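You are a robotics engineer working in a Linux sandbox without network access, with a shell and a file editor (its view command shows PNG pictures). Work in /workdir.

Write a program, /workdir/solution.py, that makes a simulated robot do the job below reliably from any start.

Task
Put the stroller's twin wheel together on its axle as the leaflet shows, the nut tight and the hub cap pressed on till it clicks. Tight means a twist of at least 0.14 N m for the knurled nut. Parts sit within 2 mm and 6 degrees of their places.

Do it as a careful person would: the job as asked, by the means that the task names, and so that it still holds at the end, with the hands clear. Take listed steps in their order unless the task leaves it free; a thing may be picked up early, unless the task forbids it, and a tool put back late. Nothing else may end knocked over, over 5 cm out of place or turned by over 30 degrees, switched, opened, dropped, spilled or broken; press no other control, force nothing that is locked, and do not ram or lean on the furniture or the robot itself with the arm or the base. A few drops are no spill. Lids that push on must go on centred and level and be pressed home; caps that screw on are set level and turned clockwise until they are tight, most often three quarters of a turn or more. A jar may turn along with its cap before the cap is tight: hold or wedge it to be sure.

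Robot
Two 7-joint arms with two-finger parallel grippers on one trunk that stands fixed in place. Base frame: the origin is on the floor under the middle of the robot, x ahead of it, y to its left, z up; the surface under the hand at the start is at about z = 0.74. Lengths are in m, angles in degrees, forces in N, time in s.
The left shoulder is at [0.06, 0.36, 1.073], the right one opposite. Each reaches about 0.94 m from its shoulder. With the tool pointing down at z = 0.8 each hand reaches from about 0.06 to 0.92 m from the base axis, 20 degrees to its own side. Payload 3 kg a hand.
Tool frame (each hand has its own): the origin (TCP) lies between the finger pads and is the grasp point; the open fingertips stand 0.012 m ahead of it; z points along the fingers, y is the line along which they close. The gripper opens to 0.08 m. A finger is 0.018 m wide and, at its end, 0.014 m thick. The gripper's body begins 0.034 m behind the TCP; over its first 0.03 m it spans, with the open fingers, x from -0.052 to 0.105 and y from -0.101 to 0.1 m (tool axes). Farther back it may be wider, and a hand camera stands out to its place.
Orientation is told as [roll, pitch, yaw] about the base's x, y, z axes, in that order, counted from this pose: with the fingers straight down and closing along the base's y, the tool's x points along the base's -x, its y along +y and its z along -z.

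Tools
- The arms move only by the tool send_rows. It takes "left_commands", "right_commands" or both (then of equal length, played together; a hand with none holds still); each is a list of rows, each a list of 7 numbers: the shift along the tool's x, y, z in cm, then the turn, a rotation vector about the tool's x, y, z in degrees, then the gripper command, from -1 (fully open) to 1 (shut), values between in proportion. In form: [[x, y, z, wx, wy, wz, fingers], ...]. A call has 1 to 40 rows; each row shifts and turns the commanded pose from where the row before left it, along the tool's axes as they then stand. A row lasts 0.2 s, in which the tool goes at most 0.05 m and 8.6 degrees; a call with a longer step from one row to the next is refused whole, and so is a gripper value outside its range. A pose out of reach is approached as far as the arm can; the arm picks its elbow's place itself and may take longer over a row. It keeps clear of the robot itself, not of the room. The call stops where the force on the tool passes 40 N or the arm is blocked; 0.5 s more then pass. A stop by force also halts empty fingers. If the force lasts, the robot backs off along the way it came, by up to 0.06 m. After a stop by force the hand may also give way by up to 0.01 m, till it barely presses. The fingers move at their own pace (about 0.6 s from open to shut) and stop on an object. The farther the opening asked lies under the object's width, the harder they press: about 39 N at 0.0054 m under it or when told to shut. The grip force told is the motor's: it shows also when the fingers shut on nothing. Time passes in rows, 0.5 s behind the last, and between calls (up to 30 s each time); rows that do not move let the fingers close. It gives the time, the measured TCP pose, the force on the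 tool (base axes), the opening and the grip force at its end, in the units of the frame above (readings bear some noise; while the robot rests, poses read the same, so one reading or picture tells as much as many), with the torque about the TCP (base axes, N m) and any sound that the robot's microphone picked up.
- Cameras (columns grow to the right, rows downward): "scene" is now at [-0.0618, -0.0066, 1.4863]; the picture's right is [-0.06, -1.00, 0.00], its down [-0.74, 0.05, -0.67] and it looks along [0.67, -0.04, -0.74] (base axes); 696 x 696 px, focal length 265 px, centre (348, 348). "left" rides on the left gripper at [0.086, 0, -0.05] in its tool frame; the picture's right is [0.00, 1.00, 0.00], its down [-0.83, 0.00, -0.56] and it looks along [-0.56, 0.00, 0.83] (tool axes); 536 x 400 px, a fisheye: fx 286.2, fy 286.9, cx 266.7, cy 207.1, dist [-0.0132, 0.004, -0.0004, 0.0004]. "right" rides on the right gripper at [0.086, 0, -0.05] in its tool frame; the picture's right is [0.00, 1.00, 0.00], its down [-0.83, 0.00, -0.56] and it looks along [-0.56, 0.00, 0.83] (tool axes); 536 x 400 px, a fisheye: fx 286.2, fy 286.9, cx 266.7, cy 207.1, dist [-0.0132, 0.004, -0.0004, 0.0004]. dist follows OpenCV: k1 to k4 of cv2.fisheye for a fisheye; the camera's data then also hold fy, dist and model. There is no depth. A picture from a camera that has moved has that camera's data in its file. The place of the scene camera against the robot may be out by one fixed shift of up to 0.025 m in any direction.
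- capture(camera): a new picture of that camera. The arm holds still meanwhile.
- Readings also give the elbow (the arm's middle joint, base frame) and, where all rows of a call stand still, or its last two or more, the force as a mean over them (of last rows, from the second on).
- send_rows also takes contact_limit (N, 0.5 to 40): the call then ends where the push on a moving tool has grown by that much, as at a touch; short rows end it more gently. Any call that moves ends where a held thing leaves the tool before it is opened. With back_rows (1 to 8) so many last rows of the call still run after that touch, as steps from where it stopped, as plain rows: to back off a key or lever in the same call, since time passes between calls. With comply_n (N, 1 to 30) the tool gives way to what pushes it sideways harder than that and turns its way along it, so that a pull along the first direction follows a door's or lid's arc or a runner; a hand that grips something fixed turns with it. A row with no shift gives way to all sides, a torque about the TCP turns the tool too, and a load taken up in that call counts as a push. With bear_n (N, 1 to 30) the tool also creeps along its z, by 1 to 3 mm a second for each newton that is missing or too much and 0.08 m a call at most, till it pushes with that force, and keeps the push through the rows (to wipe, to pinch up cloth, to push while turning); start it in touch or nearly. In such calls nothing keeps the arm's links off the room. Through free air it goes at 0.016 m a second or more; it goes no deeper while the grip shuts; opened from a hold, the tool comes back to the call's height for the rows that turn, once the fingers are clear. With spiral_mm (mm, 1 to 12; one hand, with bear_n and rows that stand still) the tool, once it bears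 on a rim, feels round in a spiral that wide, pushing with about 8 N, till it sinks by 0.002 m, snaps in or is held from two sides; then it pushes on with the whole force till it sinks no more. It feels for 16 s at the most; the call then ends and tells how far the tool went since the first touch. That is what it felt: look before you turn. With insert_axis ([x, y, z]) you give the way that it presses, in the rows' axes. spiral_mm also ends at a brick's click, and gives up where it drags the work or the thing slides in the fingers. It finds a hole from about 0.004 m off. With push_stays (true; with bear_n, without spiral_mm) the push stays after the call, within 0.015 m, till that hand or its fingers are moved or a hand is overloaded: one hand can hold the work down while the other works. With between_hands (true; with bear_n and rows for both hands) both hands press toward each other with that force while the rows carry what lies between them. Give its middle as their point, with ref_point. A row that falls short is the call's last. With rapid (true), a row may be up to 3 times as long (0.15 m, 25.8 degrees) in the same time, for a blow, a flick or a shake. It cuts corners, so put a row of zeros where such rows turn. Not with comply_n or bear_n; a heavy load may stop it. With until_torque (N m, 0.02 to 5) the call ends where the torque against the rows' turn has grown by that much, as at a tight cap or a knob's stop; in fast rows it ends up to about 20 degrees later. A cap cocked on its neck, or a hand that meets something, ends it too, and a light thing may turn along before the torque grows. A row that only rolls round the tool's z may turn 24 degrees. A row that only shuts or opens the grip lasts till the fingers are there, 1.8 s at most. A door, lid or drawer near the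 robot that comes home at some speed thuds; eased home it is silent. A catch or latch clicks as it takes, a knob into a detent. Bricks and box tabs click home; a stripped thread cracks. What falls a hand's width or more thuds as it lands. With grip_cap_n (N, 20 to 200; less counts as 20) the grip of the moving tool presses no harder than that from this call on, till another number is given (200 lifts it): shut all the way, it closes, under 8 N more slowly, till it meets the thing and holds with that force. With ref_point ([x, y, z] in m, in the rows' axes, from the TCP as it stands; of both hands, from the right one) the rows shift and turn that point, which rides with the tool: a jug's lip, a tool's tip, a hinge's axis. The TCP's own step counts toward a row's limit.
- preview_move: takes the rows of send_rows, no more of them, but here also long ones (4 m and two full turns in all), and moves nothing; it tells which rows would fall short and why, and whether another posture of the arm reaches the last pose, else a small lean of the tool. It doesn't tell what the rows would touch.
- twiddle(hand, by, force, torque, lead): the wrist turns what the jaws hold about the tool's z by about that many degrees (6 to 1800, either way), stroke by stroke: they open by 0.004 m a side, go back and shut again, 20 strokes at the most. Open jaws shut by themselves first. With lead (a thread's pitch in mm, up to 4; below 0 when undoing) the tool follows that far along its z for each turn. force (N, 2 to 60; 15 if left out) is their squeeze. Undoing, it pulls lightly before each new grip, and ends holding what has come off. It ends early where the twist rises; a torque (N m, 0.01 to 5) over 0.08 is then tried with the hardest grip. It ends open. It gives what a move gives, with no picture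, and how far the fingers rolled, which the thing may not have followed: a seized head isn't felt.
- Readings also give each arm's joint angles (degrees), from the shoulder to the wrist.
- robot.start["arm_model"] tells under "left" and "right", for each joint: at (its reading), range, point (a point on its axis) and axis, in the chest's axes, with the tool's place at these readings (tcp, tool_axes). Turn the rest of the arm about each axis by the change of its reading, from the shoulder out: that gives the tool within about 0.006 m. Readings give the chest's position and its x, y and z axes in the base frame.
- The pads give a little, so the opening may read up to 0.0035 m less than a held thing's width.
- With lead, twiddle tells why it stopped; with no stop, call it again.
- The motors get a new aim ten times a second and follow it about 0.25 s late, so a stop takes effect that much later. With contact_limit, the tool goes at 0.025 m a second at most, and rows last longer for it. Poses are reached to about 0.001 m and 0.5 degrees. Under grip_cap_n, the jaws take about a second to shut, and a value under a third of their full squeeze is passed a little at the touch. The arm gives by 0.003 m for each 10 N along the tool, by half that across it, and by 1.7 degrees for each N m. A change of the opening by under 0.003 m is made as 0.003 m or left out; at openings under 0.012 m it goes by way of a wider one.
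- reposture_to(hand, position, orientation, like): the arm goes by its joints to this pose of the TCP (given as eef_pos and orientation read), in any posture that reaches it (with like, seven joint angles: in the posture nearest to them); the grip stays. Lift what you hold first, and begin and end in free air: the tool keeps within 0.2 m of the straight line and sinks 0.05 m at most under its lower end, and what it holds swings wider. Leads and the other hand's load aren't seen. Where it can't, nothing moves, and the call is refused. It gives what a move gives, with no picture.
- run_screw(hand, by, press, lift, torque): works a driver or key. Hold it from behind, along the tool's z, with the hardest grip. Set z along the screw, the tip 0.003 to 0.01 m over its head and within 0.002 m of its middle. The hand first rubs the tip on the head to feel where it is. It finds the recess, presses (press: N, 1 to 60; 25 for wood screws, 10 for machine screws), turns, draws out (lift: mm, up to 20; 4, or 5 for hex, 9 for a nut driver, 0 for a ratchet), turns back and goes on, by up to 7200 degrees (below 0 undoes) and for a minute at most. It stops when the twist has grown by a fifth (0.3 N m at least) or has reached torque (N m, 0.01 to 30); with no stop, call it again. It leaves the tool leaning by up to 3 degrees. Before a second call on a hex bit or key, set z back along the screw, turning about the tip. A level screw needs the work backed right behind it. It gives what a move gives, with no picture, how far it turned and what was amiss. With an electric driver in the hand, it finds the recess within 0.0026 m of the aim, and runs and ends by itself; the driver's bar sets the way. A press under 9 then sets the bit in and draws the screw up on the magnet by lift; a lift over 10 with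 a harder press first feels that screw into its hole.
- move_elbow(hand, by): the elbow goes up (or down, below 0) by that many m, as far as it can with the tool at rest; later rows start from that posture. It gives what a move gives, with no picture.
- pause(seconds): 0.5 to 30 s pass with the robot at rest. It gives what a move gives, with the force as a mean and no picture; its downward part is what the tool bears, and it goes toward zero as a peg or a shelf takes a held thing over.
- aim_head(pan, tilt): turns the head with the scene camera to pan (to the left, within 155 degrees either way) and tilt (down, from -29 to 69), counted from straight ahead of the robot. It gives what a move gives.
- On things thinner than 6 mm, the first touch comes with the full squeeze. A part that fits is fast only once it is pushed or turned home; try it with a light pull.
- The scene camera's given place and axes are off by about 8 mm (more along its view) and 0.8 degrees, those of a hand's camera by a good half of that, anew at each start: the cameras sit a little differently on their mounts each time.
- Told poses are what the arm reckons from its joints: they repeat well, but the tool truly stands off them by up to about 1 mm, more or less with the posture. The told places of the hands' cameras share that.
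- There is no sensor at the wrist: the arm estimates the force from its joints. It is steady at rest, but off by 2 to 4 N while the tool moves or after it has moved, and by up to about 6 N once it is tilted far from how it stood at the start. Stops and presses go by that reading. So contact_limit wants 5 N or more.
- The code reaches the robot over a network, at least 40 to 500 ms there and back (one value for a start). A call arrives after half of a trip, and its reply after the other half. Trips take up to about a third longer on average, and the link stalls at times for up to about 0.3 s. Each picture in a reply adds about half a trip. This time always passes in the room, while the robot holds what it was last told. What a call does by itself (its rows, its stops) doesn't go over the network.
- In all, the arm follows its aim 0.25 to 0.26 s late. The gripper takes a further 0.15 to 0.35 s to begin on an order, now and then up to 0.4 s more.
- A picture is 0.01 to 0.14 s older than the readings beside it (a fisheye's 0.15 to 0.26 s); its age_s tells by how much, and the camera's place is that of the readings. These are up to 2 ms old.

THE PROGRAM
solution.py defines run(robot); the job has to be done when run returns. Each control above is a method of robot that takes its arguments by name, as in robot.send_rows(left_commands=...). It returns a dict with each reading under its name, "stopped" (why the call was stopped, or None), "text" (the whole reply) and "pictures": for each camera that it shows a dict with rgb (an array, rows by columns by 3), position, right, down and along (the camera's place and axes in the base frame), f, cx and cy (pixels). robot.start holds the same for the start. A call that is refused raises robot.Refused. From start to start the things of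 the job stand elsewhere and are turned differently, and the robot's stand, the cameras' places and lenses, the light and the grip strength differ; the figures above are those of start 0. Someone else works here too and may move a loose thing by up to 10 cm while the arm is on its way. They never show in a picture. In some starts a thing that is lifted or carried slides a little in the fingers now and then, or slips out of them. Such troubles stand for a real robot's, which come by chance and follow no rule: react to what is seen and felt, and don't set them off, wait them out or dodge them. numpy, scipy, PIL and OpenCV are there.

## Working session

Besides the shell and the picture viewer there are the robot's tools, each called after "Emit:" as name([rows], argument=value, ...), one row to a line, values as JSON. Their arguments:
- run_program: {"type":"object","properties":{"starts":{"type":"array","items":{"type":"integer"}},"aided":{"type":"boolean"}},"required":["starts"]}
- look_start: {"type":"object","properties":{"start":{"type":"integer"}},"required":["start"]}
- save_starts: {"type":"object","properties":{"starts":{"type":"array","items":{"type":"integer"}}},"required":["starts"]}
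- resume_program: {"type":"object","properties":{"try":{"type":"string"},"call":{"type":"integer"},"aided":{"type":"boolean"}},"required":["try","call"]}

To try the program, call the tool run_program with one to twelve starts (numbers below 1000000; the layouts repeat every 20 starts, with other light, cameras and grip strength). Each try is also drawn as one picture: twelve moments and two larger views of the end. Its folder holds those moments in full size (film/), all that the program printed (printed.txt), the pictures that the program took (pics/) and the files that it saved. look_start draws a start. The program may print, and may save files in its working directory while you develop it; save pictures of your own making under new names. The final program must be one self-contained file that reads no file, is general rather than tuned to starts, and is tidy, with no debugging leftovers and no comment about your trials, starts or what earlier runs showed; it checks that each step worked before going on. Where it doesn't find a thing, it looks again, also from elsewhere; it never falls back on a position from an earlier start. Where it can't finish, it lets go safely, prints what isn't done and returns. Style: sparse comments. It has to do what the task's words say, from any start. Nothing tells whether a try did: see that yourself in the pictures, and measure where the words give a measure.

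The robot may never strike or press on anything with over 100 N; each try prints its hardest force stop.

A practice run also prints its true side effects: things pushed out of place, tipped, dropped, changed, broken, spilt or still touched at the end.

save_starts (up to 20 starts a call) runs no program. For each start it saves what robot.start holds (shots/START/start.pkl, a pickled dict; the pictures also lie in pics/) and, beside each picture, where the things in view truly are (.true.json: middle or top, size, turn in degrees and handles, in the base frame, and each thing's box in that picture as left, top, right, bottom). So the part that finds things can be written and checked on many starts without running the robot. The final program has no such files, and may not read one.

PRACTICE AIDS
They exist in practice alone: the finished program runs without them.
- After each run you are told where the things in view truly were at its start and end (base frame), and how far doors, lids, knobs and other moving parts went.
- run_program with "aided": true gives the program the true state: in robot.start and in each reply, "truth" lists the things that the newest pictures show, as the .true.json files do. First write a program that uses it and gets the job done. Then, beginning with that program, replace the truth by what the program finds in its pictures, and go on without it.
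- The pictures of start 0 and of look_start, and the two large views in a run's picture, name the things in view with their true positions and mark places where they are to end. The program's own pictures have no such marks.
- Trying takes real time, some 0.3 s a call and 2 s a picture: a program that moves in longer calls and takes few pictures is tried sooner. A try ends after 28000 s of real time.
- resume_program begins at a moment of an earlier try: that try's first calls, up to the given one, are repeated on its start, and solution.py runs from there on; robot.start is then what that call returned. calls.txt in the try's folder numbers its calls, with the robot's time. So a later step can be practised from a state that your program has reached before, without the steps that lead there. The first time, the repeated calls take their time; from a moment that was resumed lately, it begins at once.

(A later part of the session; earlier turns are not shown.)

```bash
cd /workdir; cat > dev/lay.py <<'E'
import json,glob
for s in range(16,20):
    th={}
    for c in ['scene','right','left']:
        for t in json.load(open(f'shots/{s}/pics/000_{c}.true.json'))['things']:
            th[(t['name'],tuple(t.get('centre',())))]=t
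    print('--- start',s)
    for k in sorted(th):
        t=th[k]
        if t['name'] in('nylon washer','ball bearing'): continue
        print('  ',{a:b for a,b in t.items() if a not in('size','box')})
E
python3 dev/lay.py
```

```text
--- start 16
   {'name': 'axle wheel', 'centre': [0.489, -0.058, 0.805], 'yaw': -65.0, 'tilt': 8, 'foot_top_z': [0.736, 0.874]}
   {'name': 'blue work board', 'centre': [0.658, -0.065, 0.749], 'yaw': -90.0, 'tilt': 0, 'foot_top_z': [0.74, 0.758]}
   {'name': 'brake ring', 'centre': [0.564, 0.094, 0.754], 'yaw': -70.0, 'tilt': 0, 'foot_top_z': [0.75, 0.758]}
   {'name': 'hub cap', 'centre': [0.581, -0.434, 0.765], 'yaw': -73.0, 'tilt': 0, 'foot_top_z': [0.75, 0.779]}
   {'name': 'knurled nut', 'centre': [0.625, -0.049, 0.756], 'yaw': -16.0, 'tilt': 0, 'foot_top_z': [0.75, 0.762]}
   {'name': 'leg bracket', 'centre': [0.781, -0.068, 0.766], 'yaw': 78.0, 'tilt': 0, 'foot_top_z': [0.75, 0.782]}
   {'name': 'loose wheel', 'centre': [0.682, -0.278, 0.763], 'yaw': -178.0, 'tilt': 0, 'foot_top_z': [0.75, 0.776]}
   {'name': 'orange toddler top', 'centre': [0.929, 0.318, 0.764], 'corners': [[0.832, 0.259, 0.742], [1.006, 0.22, 0.742], [1.002, 0.366, 0.742], [0.884, 0.387, 0.753]], 'top_z': 0.828, 'own_corners': [[0.942, 0.415, 0.745], [1.017, 0.232, 0.743], [0.953, 0.275, 0.748], [0.874, 0.313, 0.743]], 'lies_open': 0.2, 'neck': [0.995, 0.342, 0.741]}
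   {'name': 'spacer sleeve', 'centre': [0.735, 0.327, 0.761], 'yaw': -73.0, 'tilt': 0, 'foot_top_z': [0.75, 0.772]}
--- start 17
   {'name': 'axle wheel', 'centre': [0.668, -0.065, 0.807], 'yaw': -90.0, 'tilt': 0, 'foot_top_z': [0.75, 0.864]}
   {'name': 'blue work board', 'centre': [0.708, -0.065, 0.749], 'yaw': -90.0, 'tilt': 0, 'foot_top_z': [0.74, 0.758]}
   {'name': 'brake ring', 'centre': [0.667, 0.092, 0.754], 'yaw': -18.0, 'tilt': 0, 'foot_top_z': [0.75, 0.758]}
   {'name': 'hub cap', 'centre': [0.587, -0.35, 0.765], 'yaw': -144.0, 'tilt': 0, 'foot_top_z': [0.75, 0.779]}
   {'name': 'knurled nut', 'centre': [0.504, -0.061, 0.746], 'yaw': 58.0, 'tilt': 0, 'foot_top_z': [0.74, 0.752]}
   {'name': 'leg bracket', 'centre': [0.778, 0.081, 0.766], 'yaw': -82.0, 'tilt': 0, 'foot_top_z': [0.75, 0.782]}
   {'name': 'loose wheel', 'centre': [0.743, -0.265, 0.763], 'yaw': -70.0, 'tilt': 0, 'foot_top_z': [0.75, 0.776]}
   {'name': 'spacer sleeve', 'centre': [0.833, 0.168, 0.761], 'yaw': -16.0, 'tilt': 0, 'foot_top_z': [0.75, 0.772]}
--- start 18
   {'name': 'axle wheel', 'centre': [0.523, -0.019, 0.803], 'yaw': -22.0, 'tilt': 6, 'foot_top_z': [0.737, 0.87]}
   {'name': 'blue work board', 'centre': [0.709, -0.06, 0.749], 'yaw': -89.0, 'tilt': 0, 'foot_top_z': [0.74, 0.758]}
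   {'name': 'brake ring', 'centre': [0.695, 0.084, 0.754], 'yaw': -141.0, 'tilt': 0, 'foot_top_z': [0.75, 0.758]}
   {'name': 'hub cap', 'centre': [0.605, -0.382, 0.765], 'yaw': 42.0, 'tilt': 0, 'foot_top_z': [0.75, 0.779]}
   {'name': 'knurled nut', 'centre': [0.609, -0.178, 0.756], 'yaw': -146.0, 'tilt': 0, 'foot_top_z': [0.75, 0.762]}
   {'name': 'leg bracket', 'centre': [0.83, 0.04, 0.766], 'yaw': 79.0, 'tilt': 0, 'foot_top_z': [0.75, 0.782]}
   {'name': 'loose wheel', 'centre': [0.776, -0.189, 0.763], 'yaw': -167.0, 'tilt': 0, 'foot_top_z': [0.75, 0.776]}
   {'name': 'spacer sleeve', 'centre': [0.795, 0.289, 0.761], 'yaw': 45.0, 'tilt': 0, 'foot_top_z': [0.75, 0.772]}
--- start 19
   {'name': 'axle wheel', 'centre': [0.619, -0.07, 0.807], 'yaw': -90.0, 'tilt': 0, 'foot_top_z': [0.75, 0.864]}
   {'name': 'blue work board', 'centre': [0.659, -0.069, 0.749], 'yaw': -90.0, 'tilt': 0, 'foot_top_z': [0.74, 0.758]}
   {'name': 'brake ring', 'centre': [0.532, 0.052, 0.754], 'yaw': -88.0, 'tilt': 0, 'foot_top_z': [0.75, 0.758]}
   {'name': 'hub cap', 'centre': [0.498, -0.373, 0.761], 'yaw': -88.0, 'tilt': 18, 'foot_top_z': [0.74, 0.782]}
   {'name': 'knurled nut', 'centre': [0.502, -0.16, 0.752], 'yaw': 93.0, 'tilt': 33, 'foot_top_z': [0.739, 0.766]}
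   {'name': 'leg bracket', 'centre': [0.769, 0.06, 0.766], 'yaw': -110.0, 'tilt': 0, 'foot_top_z': [0.75, 0.782]}
   {'name': 'loose wheel', 'centre': [0.724, -0.266, 0.763], 'yaw': -163.0, 'tilt': 0, 'foot_top_z': [0.75, 0.776]}
   {'name': 'spacer sleeve', 'centre': [0.574, 0.108, 0.761], 'yaw': 127.0, 'tilt': 0, 'foot_top_z': [0.75, 0.772]}
   {'name': 'twin wheel leaflet', 'centre': [0.938, -0.065, 0.873], 'yaw': -90.0, 'tilt': 0, 'foot_top_z': [0.74, 1.005]}
```

View /workdir/dev/m0.png

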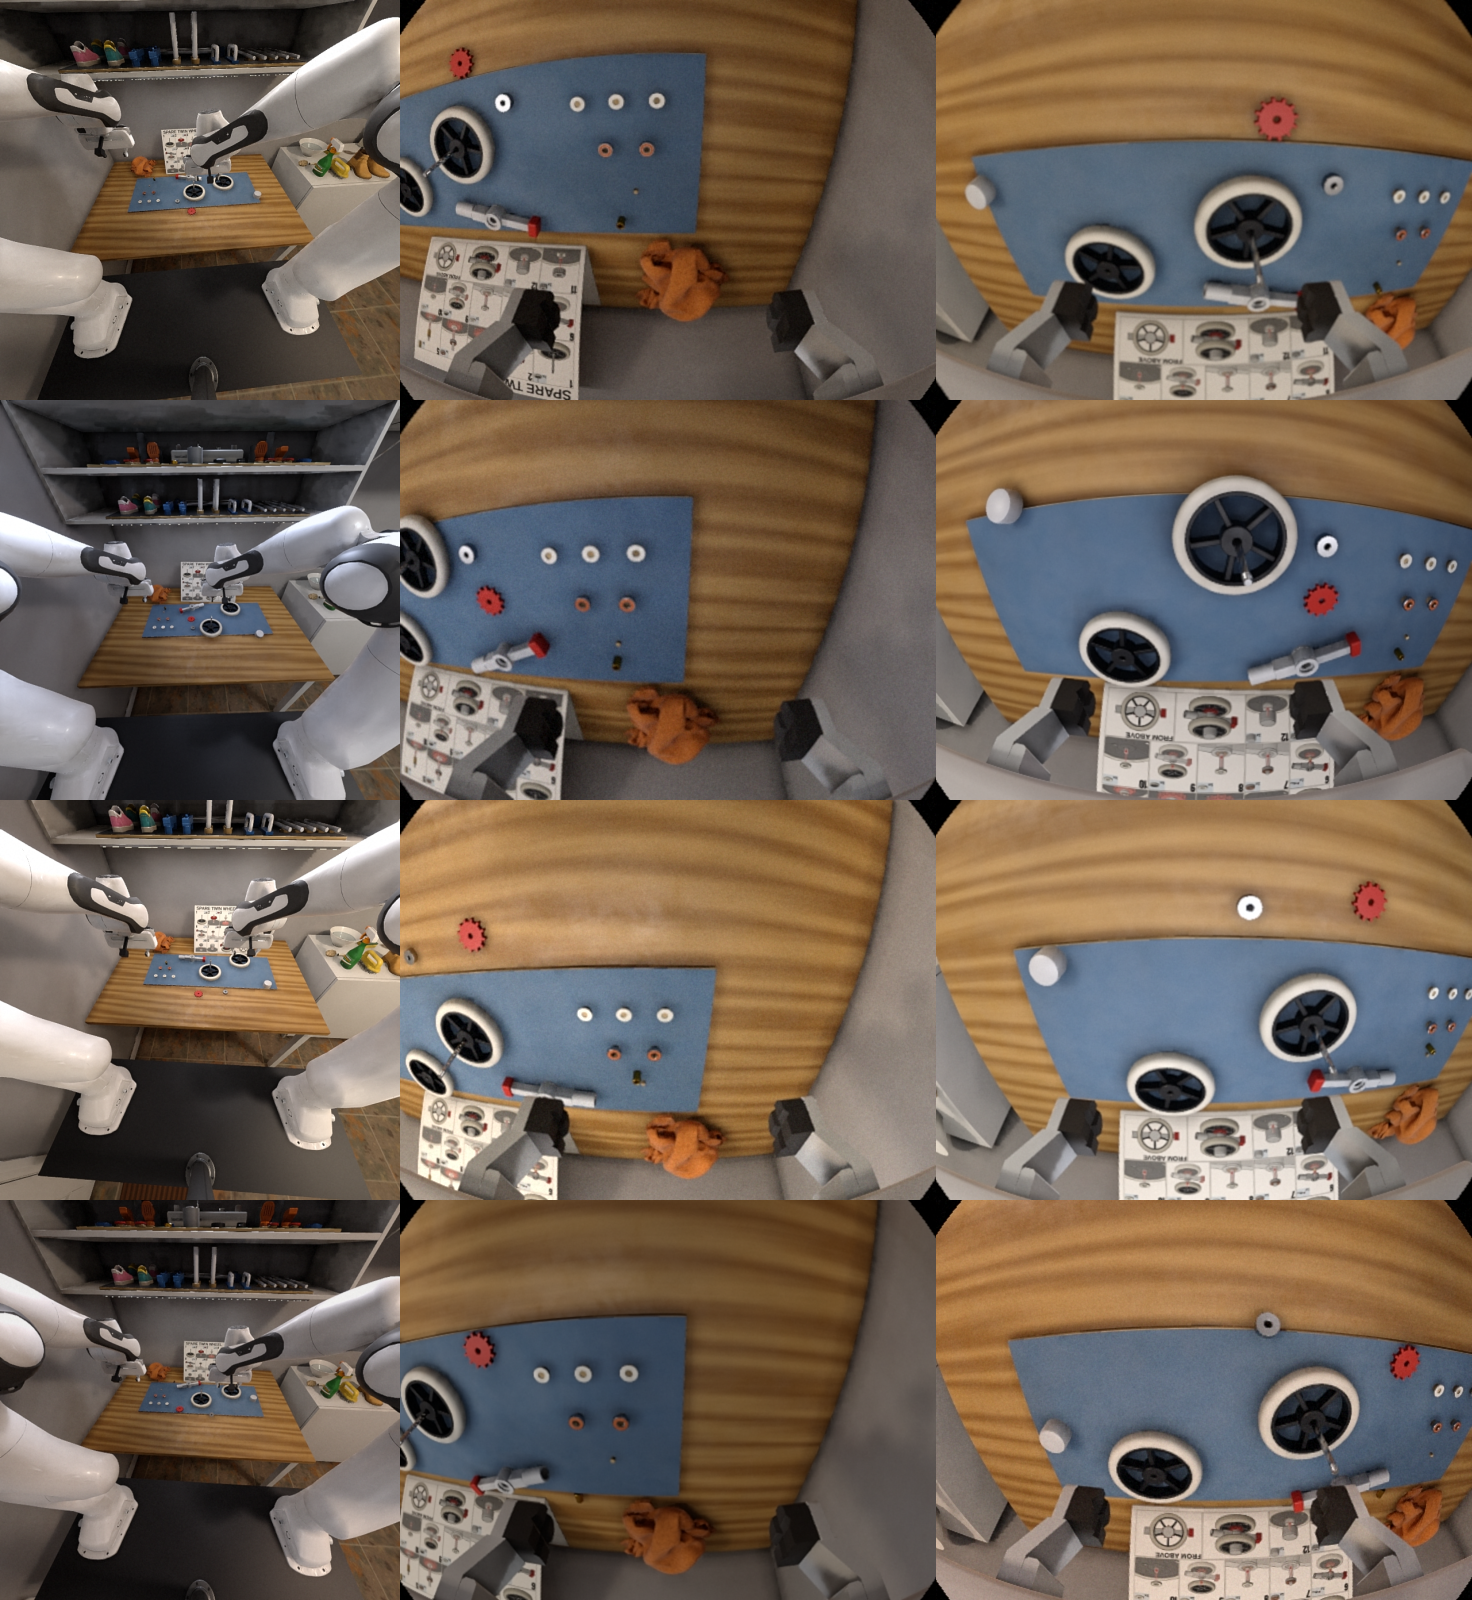

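```bash
cd /workdir; cat > dev/base0.py <<'E'
import numpy as np, cv2, pickle
from scipy.spatial.transform import Rotation as Rot
R0 = np.diag([-1.0, 1.0, -1.0])
def ori(roll=0, pitch=0, yaw=0):
    return Rot.from_euler('xyz', [roll, pitch, yaw], degrees=True).as_matrix() @ R0
class Bot:
    def __init__(s, robot):
        s.r = robot; s.last = robot.start; s.grip = {'left': -1, 'right': -1}; s.n=0
    def pose(s, h):
        return np.array(s.last[h+'_eef_pos'], float), ori(*s.last[h+'_orientation'])
    def rows(s, h, p, R, step=0.04, turn=8, grip=None):
        p0, Ra = s.pose(h)
        p = np.array(p, float)
        rv = Rot.from_matrix(Ra.T @ R).as_rotvec()
        n = int(max(1, np.ceil(np.linalg.norm(p-p0)/step), np.ceil(np.degrees(np.linalg.norm(rv))/turn)))
        g = s.grip[h] if grip is None else grip
        s.grip[h] = g
        out = []; Rc = Ra
        for i in range(n):
            out.append([*(100*Rc.T @ (p-p0)/n), *np.degrees(rv/n), g])
            Rc = Rc @ Rot.from_rotvec(rv/n).as_matrix()
        return [[float(v) for v in r] for r in out]
    def move(s, h, p, R, step=0.04, turn=8, grip=None, **kw):
        s.last = s.r.send_rows(**{h+'_commands': s.rows(h, p, R, step, turn, grip)}, **kw)
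        q,Rq = s.pose(h)
        print('move',h,np.round(p,4),'->',q,s.last[h+'_orientation'],s.last['stopped'],'F',s.last[h+'_wrist_force'],'w',s.last[h+'_grip_width'],'t',s.last['time_s'], list(s.last.get('pictures',{}).keys()))
        return s.last
    def snap(s, cam, name=None):
        rep = s.r.capture(camera=cam)
        s.n+=1
        pickle.dump(rep, open(f'shot_{name or s.n}.pkl','wb'))
        return rep
E
cat dev/base0.py > solution.py; cat >> solution.py <<'E'
def run(robot):
    b = Bot(robot)
    print(dir(robot))
    CAM=np.array([0.086,0,-0.05])
    R = ori(0,-30,0)
    for y in (-0.15,-0.02,0.11):
        for cx,cz in ((0.72,0.99),(0.70,0.93)):
            p = np.array([cx,y,cz]) - R@CAM
            r=b.move('right', p, R)
            rep=b.snap('right')
    print(r['text']); print(rep.keys()); print(rep['text'])
E
```

```text
(no output)
```

Emit:
run_program(starts=[13], aided=true)

```text
start 13: the program ran to its end; ended at 11 s after 12 calls; force stops 0; side effects: none; picture: runs/002_start13/film.png
truly, at the start (base frame, m): axle wheel middle [0.586, 0.014, 0.807], turned -178.0 degrees; brake ring middle [0.498, 0.14, 0.751], turned 135.0 degrees; nylon washer middle [0.573, 0.21, 0.759], turned -90.0 degrees; ball bearing middle [0.643, 0.245, 0.761], turned -90.0 degrees; spacer sleeve middle [0.79, 0.214, 0.761], turned 110.0 degrees; ball bearing middle [0.643, 0.305, 0.761], turned -90.0 degrees; nylon washer middle [0.573, 0.265, 0.759], turned -90.0 degrees; loose wheel middle [0.724, -0.177, 0.763], turned 77.0 degrees; nylon washer middle [0.573, 0.32, 0.759], turned -90.0 degrees; leg bracket middle [0.764, 0.043, 0.766], turned -118.0 degrees; knurled nut middle [0.536, -0.095, 0.756], turned 165.0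 degrees; hub cap middle [0.602, -0.348, 0.765], turned 94.0 degrees; blue work board middle [0.658, -0.015, 0.749], turned -90.0 degrees; twin wheel leaflet middle [0.946, -0.024, 0.873], turned -90.0 degrees
truly, at the end (base frame, m): axle wheel middle [0.586, 0.014, 0.807], turned -178.0 degrees; brake ring middle [0.498, 0.14, 0.751], turned 135.0 degrees; nylon washer middle [0.573, 0.21, 0.759], turned -90.0 degrees; ball bearing middle [0.643, 0.245, 0.761], turned -90.0 degrees; spacer sleeve middle [0.79, 0.214, 0.761], turned 110.0 degrees; ball bearing middle [0.643, 0.305, 0.761], turned -90.0 degrees; nylon washer middle [0.573, 0.265, 0.759], turned -90.0 degrees; loose wheel middle [0.724, -0.177, 0.763], turned 77.0 degrees; nylon washer middle [0.573, 0.32, 0.759], turned -90.0 degrees; leg bracket middle [0.764, 0.043, 0.766], turned -118.0 degrees; knurled nut middle [0.536, -0.095, 0.756], turned 165.0 degrees; hub cap middle [0.602, -0.348, 0.765], turned 94.0 degrees; twin wheel leaflet middle [0.946, -0.024, 0.873], turned -90.0 degrees; blue work board middle [0.658, -0.015, 0.749], turned -90.0 degrees; orange toddler top middle [0.929, 0.368, 0.764], its own corners (two of the hem, then the upper outer ends) [[0.942, 0.465, 0.745], [1.017, 0.282, 0.743], [0.953, 0.325, 0.748], [0.874, 0.363, 0.743]], the middle of its top edge [0.995, 0.392, 0.741], 20% lying open
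['Refused', '__class__', '__delattr__', '__dict__', '__dir__', '__doc__', '__eq__', '__firstlineno__', '__format__', '__ge__', '__getattr__', '__getattribute__', '__getstate__', '__gt__', '__hash__', '__init__', '__init_subclass__', '__le__', '__lt__', '__module__', '__ne__', '__new__', '__reduce__', '__reduce_ex__', '__repr__', '__setattr__', '__sizeof__', '__static_attributes__', '__str__', '__subclasshook__', '__weakref__', '_answer', '_n', 'start']
move right [ 0.8195 -0.15    0.9897] -> [ 0.8197 -0.1502  0.9889] [0.0, -29.9, 0.0] None F [-0.1, -2.4, 0.4] w 0.0802 t 2.2 []
move right [ 0.7995 -0.15    0.9297] -> [ 0.7988 -0.1497  0.9309] [0.0, -30.1, 0.0] None F [-1.0, -1.3, 1.2] w 0.0802 t 3.6 []
move right [ 0.8195 -0.02    0.9897] -> [ 0.8192 -0.0208  0.989 ] [-0.1, -29.9, -0.1] None F [0.2, -1.9, 0.5] w 0.0802 t 5.4 []
move right [ 0.7995 -0.02    0.9297] -> [ 0.8002 -0.0192  0.9301] [0.0, -30.1, 0.0] None F [0.2, -0.9, 1.1] w 0.0802 t 6.8 []
move right [0.8195 0.11   0.9897] -> [0.8165 0.0974 0.9845] [0.1, -29.9, 0.0] None F [0.2, -1.7, 0.7] w 0.0802 t 8.8 []
move right [0.7995 0.11   0.9297] -> [0.7996 0.1105 0.9303] [0.1, -30.0, -0.1] None F [-0.8, -0.6, 1.0] w 0.0802 t 10.2 []
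time_s: 10.2
left_eef_pos: [0.4242, 0.2925, 1.039]
left_orientation: [0.0, 0.0, 0.1]
left_wrist_force: [0.7, -0.5, -0.1]
left_moment: [0.11, -0.02, -0.02]
left_grip_width: 0.0802
left_grasp_force: 0.0
left_joint angles: [5.2, -29.6, 5.1, 152.9, 3.0, 56.6, 8.1]
left_elbow: [-0.025, 0.3601, 1.388]
right_eef_pos: [0.7996, 0.1105, 0.9303]
right_orientation: [0.1, -30.0, -0.1]
right_wrist_force: [-0.8, -0.6, 1.0]
right_moment: [0.15, -0.13, 0.05]
right_grip_width: 0.0802
right_grasp_force: 0.0
right_joint angles: [39.4, 65.6, -10.2, 44.7, -11.4, 46.2, 43.4]
right_elbow: [0.3169, -0.1669, 1.1297]
right joints allow a turn about the tool's z of: [80.0, -260.0]
chest position: [-0.0001, -0.0001, 1.0731]
chest axes: [[1.0, 0.0, 0.0001], [0.0, 1.0, 0.0001], [-0.0001, -0.0001, 1.0]]
head pan, tilt: [-4.0, 47.4]
dict_keys(['stopped', 'text', 'taken', 'truth', 'pictures'])
taken
```

```bash
cd /workdir; ls -R runs/002_start13; cat runs/002_start13/calls.txt | cut -c1-200; python3 -c "
import cv2,glob,numpy as np
fs=sorted(glob.glob('runs/002_start13/pics/*right.png'))
print(fs)
for i,f in enumerate(fs[-6:]):
    im=cv2.imread(f)[::-1,::-1]
    cv2.imwrite(f'dev/l{i}.png',cv2.resize(im,None,fx=2.5,fy=2.5,interpolation=cv2.INTER_CUBIC))
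"
```

```text
runs/002_start13:
calls.txt
film
film.png
pics
printed.txt
shot_1.pkl
shot_2.pkl
shot_3.pkl
shot_4.pkl
shot_5.pkl
shot_6.pkl
solution.py

runs/002_start13/film:
00_0s.png
01_0s.png
02_5s.png
03_5s.png
04_5s.png
05_5s.png
06_10s.png
07_10s.png
08_10s.png
09_10s.png
10_11s.png
11_11s.png

runs/002_start13/pics:
000_left.json
000_left.png
000_right.json
000_right.png
000_scene.json
000_scene.png
002_right.json
002_right.png
004_right.json
004_right.png
007_right.json
007_right.png
009_right.json
009_right.png
011_right.json
011_right.png
013_right.json
013_right.png
1 2.2 s send_rows
2 2.4 s capture
3 3.6 s send_rows
4 3.8 s capture
5 5.4 s send_rows
6 5.6 s capture
7 6.8 s send_rows
8 7.0 s capture
9 8.8 s send_rows
10 9.0 s capture
11 10.2 s send_rows
12 10.4 s capture
['runs/002_start13/pics/000_right.png', 'runs/002_start13/pics/002_right.png', 'runs/002_start13/pics/004_right.png', 'runs/002_start13/pics/007_right.png', 'runs/002_start13/pics/009_right.png', 'runs/002_start13/pics/011_right.png', 'runs/002_start13/pics/013_right.png']
```

View /workdir/dev/l2.png

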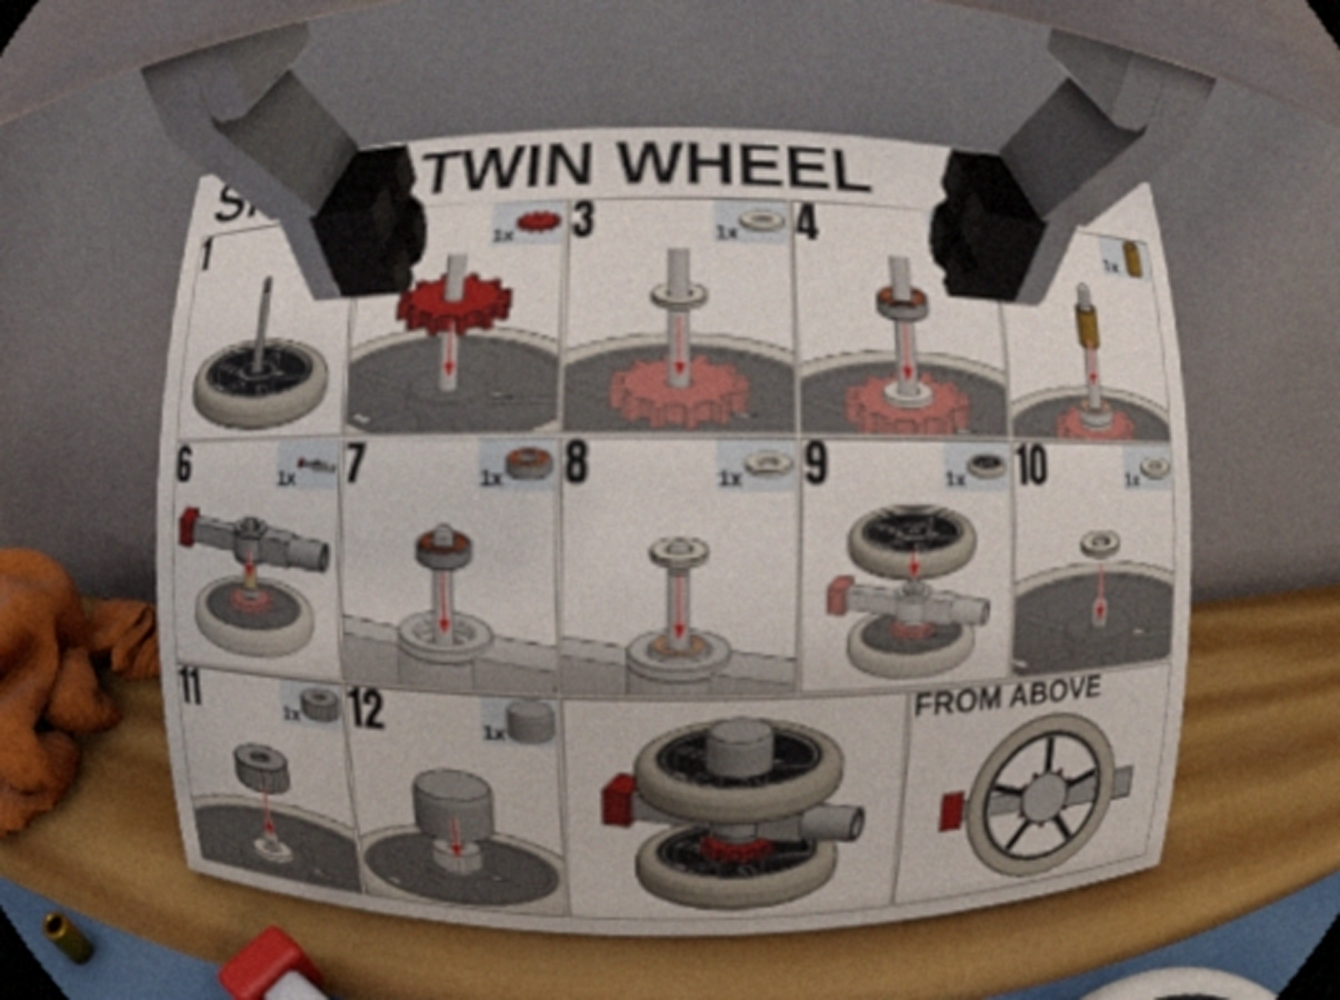

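View /workdir/dev/l4.png

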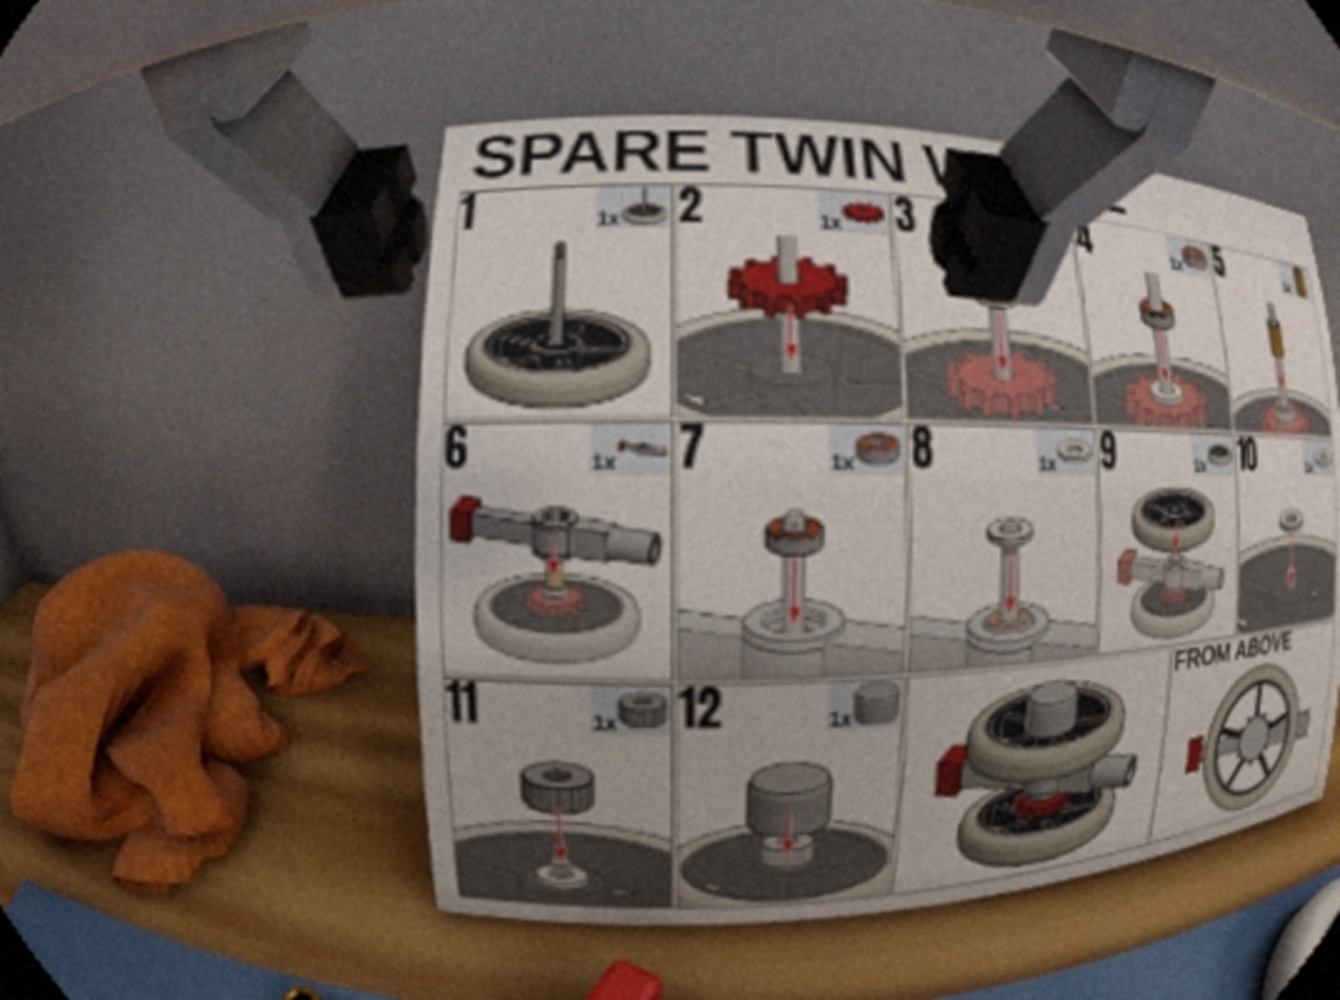

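Emit:
look_start(start=6)

```text
time_s: 0.0
left_eef_pos: [0.5889, 0.2949, 1.0824]
left_orientation: [0.0, 0.0, 0.0]
left_wrist_force: [0.0, 0.0, 0.0]
left_moment: [0.0, 0.0, 0.0]
left_grip_width: 0.0801
left_grasp_force: 0.1
left_joint angles: [4.2, -2.9, 2.8, 120.3, 0.1, 62.6, 7.0]
left_elbow: [0.1261, 0.351, 1.3929]
right_eef_pos: [0.5819, -0.2103, 1.0313]
right_orientation: [0.0, 0.0, 0.1]
right_wrist_force: [0.0, 0.0, 0.0]
right_moment: [0.0, 0.0, 0.0]
right_grip_width: 0.0801
right_grasp_force: 0.0
right_joint angles: [11.3, 1.6, 4.6, 122.8, -0.2, 55.6, 16.0]
right_elbow: [0.148, -0.3361, 1.3869]
chest position: [-0.0002, 0.0001, 1.0729]
chest axes: [[1.0, 0.0004, 0.0], [-0.0004, 1.0, 0.0], [0.0, 0.0, 1.0]]
head pan, tilt: [-0.5, 52.0]
pictures: runs/003_start6/pics/000_scene.png, runs/003_start6/pics/000_right.png, runs/003_start6/pics/000_left.png
```

View /workdir/runs/002_start13/film.png

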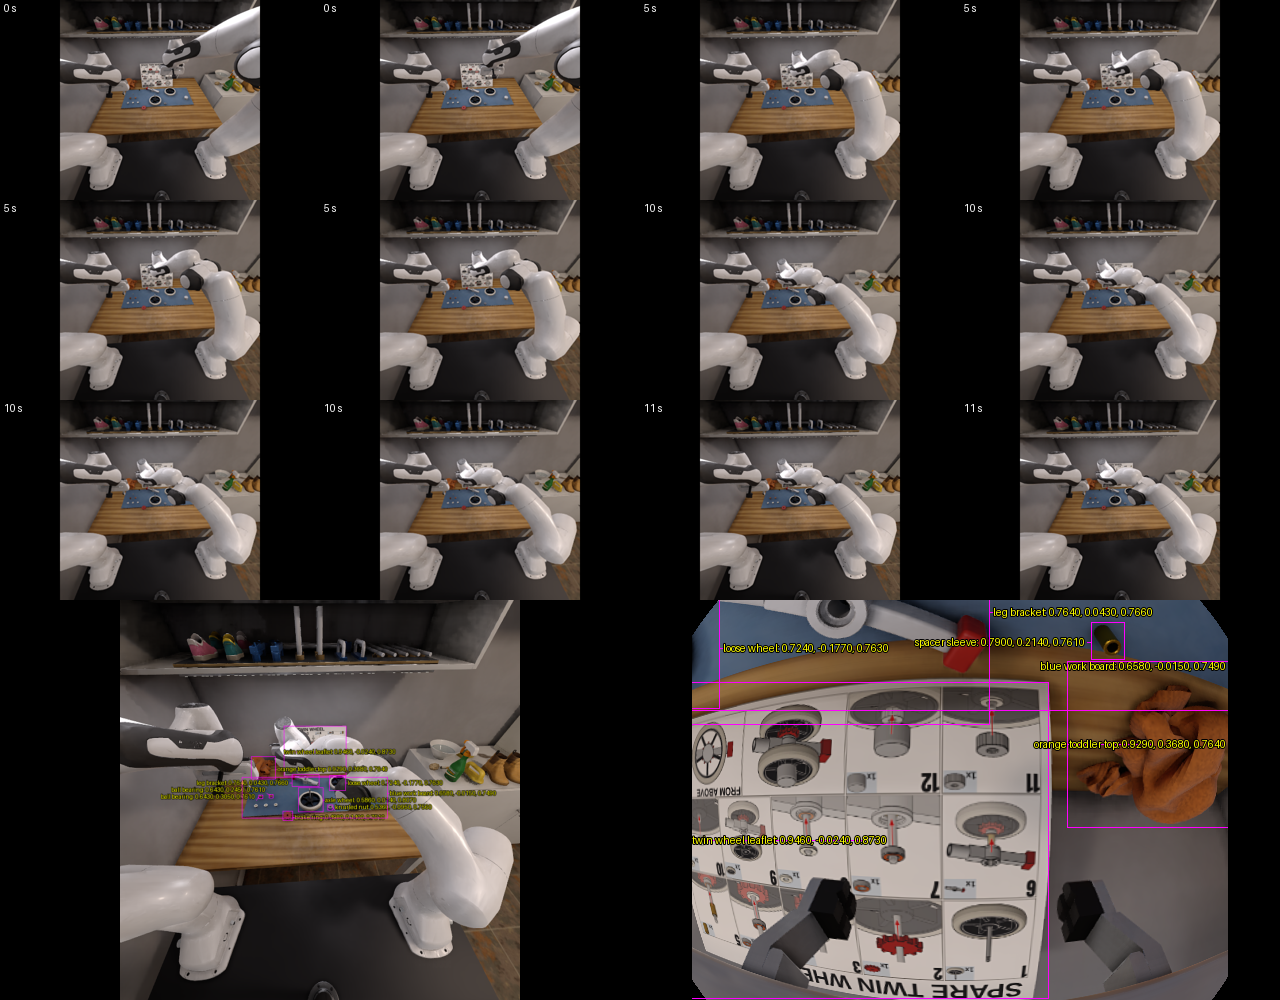

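```bash
cd /workdir; cat > dev/mont2.py <<'E'
import cv2,numpy as np,pickle
ims=[]
for s in range(20):
    st=pickle.load(open(f'shots/{s}/start.pkl','rb'))
    P=st['pictures']
    a=P['right']['rgb'].copy()
    cv2.putText(a,str(s),(10,30),0,1,(255,255,0),2)
    ims.append(a)
    print(s,st['left_eef_pos'],st['right_eef_pos'],st['chest position'],st['head pan, tilt'],[(c,P[c]['f'],P[c]['cx'],P[c]['cy']) for c in P], P['left']['dist'])
cv2.imwrite('dev/m1.png',np.vstack([np.hstack(ims[4+3*i:7+3*i]) for i in range(3)])[:,:,::-1])
cv2.imwrite('dev/m2.png',np.vstack([np.hstack(ims[13:16]),np.hstack(ims[16:19]),np.hstack([ims[19],ims[0],ims[1]])])[:,:,::-1])
E
python3 dev/mont2.py
```

```text
0 [0.5689, 0.3319, 1.0903] [0.4788, -0.0782, 0.9983] [-0.0, -0.0001, 1.0729] [-3.7, 48.1] [('scene', 264.8, 348.0, 348.0), ('right', 286.2, 266.7, 207.1), ('left', 286.2, 266.7, 207.1)] [-0.0132  0.004  -0.0004  0.0004]
1 [0.5747, 0.3086, 1.0216] [0.58, -0.1268, 1.0058] [-0.0, 0.0001, 1.0729] [-1.0, 37.5] [('scene', 266.8, 348.0, 348.0), ('right', 286.2, 266.7, 207.1), ('left', 286.2, 266.7, 207.1)] [-0.0132  0.004  -0.0004  0.0004]
2 [0.5388, 0.321, 1.0213] [0.5859, -0.164, 1.0083] [0.0, 0.0001, 1.0732] [2.9, 51.8] [('scene', 284.6, 348.0, 348.0), ('right', 286.2, 266.7, 207.1), ('left', 286.2, 266.7, 207.1)] [-0.0132  0.004  -0.0004  0.0004]
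3 [0.5538, 0.4109, 1.0089] [0.5422, -0.1017, 0.9995] [0.0, -0.0, 1.0733] [2.7, 45.3] [('scene', 261.5, 348.0, 348.0), ('right', 286.2, 266.7, 207.1), ('left', 286.2, 266.7, 207.1)] [-0.0132  0.004  -0.0004  0.0004]
4 [0.523, 0.3385, 1.0694] [0.637, -0.1604, 1.0147] [-0.0001, 0.0, 1.0729] [-1.8, 55.8] [('scene', 340.4, 348.0, 348.0), ('right', 286.2, 266.7, 207.1), ('left', 286.2, 266.7, 207.1)] [-0.0132  0.004  -0.0004  0.0004]
5 [0.4135, 0.3535, 1.0389] [0.4826, -0.0467, 1.0163] [-0.0001, -0.0003, 1.0731] [-1.3, 48.8] [('scene', 262.6, 348.0, 348.0), ('right', 286.2, 266.7, 207.1), ('left', 286.2, 266.7, 207.1)] [-0.0132  0.004  -0.0004  0.0004]
6 [0.5889, 0.2949, 1.0824] [0.5819, -0.2103, 1.0313] [-0.0002, 0.0001, 1.0729] [-0.5, 52.0] [('scene', 279.8, 348.0, 348.0), ('right', 286.2, 266.7, 207.1), ('left', 286.2, 266.7, 207.1)] [-0.0132  0.004  -0.0004  0.0004]
7 [0.497, 0.3098, 1.0227] [0.5483, -0.2104, 1.0059] [0.0, 0.0001, 1.0731] [-0.9, 50.7] [('scene', 332.1, 348.0, 348.0), ('right', 286.2, 266.7, 207.1), ('left', 286.2, 266.7, 207.1)] [-0.0132  0.004  -0.0004  0.0004]
8 [0.467, 0.3837, 1.0007] [0.4823, -0.0516, 1.0182] [-0.0, -0.0001, 1.0731] [-5.6, 51.4] [('scene', 327.8, 348.0, 348.0), ('right', 286.2, 266.7, 207.1), ('left', 286.2, 266.7, 207.1)] [-0.0132  0.004  -0.0004  0.0004]
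9 [0.5116, 0.2169, 1.0957] [0.5648, -0.1605, 1.0908] [0.0001, 0.0, 1.073] [-5.2, 50.3] [('scene', 341.9, 348.0, 348.0), ('right', 286.2, 266.7, 207.1), ('left', 286.2, 266.7, 207.1)] [-0.0132  0.004  -0.0004  0.0004]
10 [0.5431, 0.3175, 1.0876] [0.4868, -0.1881, 1.0489] [-0.0002, 0.0001, 1.073] [-3.1, 46.0] [('scene', 310.5, 348.0, 348.0), ('right', 286.2, 266.7, 207.1), ('left', 286.2, 266.7, 207.1)] [-0.0132  0.004  -0.0004  0.0004]
11 [0.5823, 0.3777, 1.0311] [0.5258, -0.2202, 1.0704] [0.0, 0.0, 1.073] [-10.8, 43.2] [('scene', 314.5, 348.0, 348.0), ('right', 286.2, 266.7, 207.1), ('left', 286.2, 266.7, 207.1)] [-0.0132  0.004  -0.0004  0.0004]
12 [0.4997, 0.3044, 1.0832] [0.619, -0.1702, 0.9991] [0.0, -0.0001, 1.073] [-5.1, 46.4] [('scene', 291.3, 348.0, 348.0), ('right', 286.2, 266.7, 207.1), ('left', 286.2, 266.7, 207.1)] [-0.0132  0.004  -0.0004  0.0004]
13 [0.4242, 0.2928, 1.0389] [0.5812, -0.1387, 1.0593] [-0.0, 0.0, 1.0731] [-4.0, 47.4] [('scene', 289.9, 348.0, 348.0), ('right', 286.2, 266.7, 207.1), ('left', 286.2, 266.7, 207.1)] [-0.0132  0.004  -0.0004  0.0004]
14 [0.5617, 0.2395, 1.0826] [0.603, -0.2344, 1.0827] [0.0, -0.0, 1.0731] [-8.7, 39.0] [('scene', 337.1, 348.0, 348.0), ('right', 286.2, 266.7, 207.1), ('left', 286.2, 266.7, 207.1)] [-0.0132  0.004  -0.0004  0.0004]
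15 [0.5067, 0.1952, 1.0885] [0.5001, -0.1352, 1.0295] [0.0001, 0.0, 1.0728] [1.0, 51.2] [('scene', 335.2, 348.0, 348.0), ('right', 286.2, 266.7, 207.1), ('left', 286.2, 266.7, 207.1)] [-0.0132  0.004  -0.0004  0.0004]
16 [0.5624, 0.3366, 0.997] [0.473, -0.1096, 1.0692] [-0.0, 0.0001, 1.0731] [-5.4, 48.8] [('scene', 275.7, 348.0, 348.0), ('right', 286.2, 266.7, 207.1), ('left', 286.2, 266.7, 207.1)] [-0.0132  0.004  -0.0004  0.0004]
17 [0.5832, 0.3138, 1.0887] [0.5784, -0.1804, 1.0941] [-0.0002, 0.0001, 1.0731] [-8.5, 45.1] [('scene', 348.7, 348.0, 348.0), ('right', 286.2, 266.7, 207.1), ('left', 286.2, 266.7, 207.1)] [-0.0132  0.004  -0.0004  0.0004]
18 [0.5476, 0.2896, 1.0641] [0.6045, -0.2108, 1.0741] [-0.0001, -0.0001, 1.073] [-5.7, 47.5] [('scene', 259.5, 348.0, 348.0), ('right', 286.2, 266.7, 207.1), ('left', 286.2, 266.7, 207.1)] [-0.0132  0.004  -0.0004  0.0004]
19 [0.5545, 0.3346, 1.0585] [0.6376, -0.1851, 1.04] [-0.0001, 0.0001, 1.0729] [-8.6, 36.6] [('scene', 352.3, 348.0, 348.0), ('right', 286.2, 266.7, 207.1), ('left', 286.2, 266.7, 207.1)] [-0.0132  0.004  -0.0004  0.0004]
```

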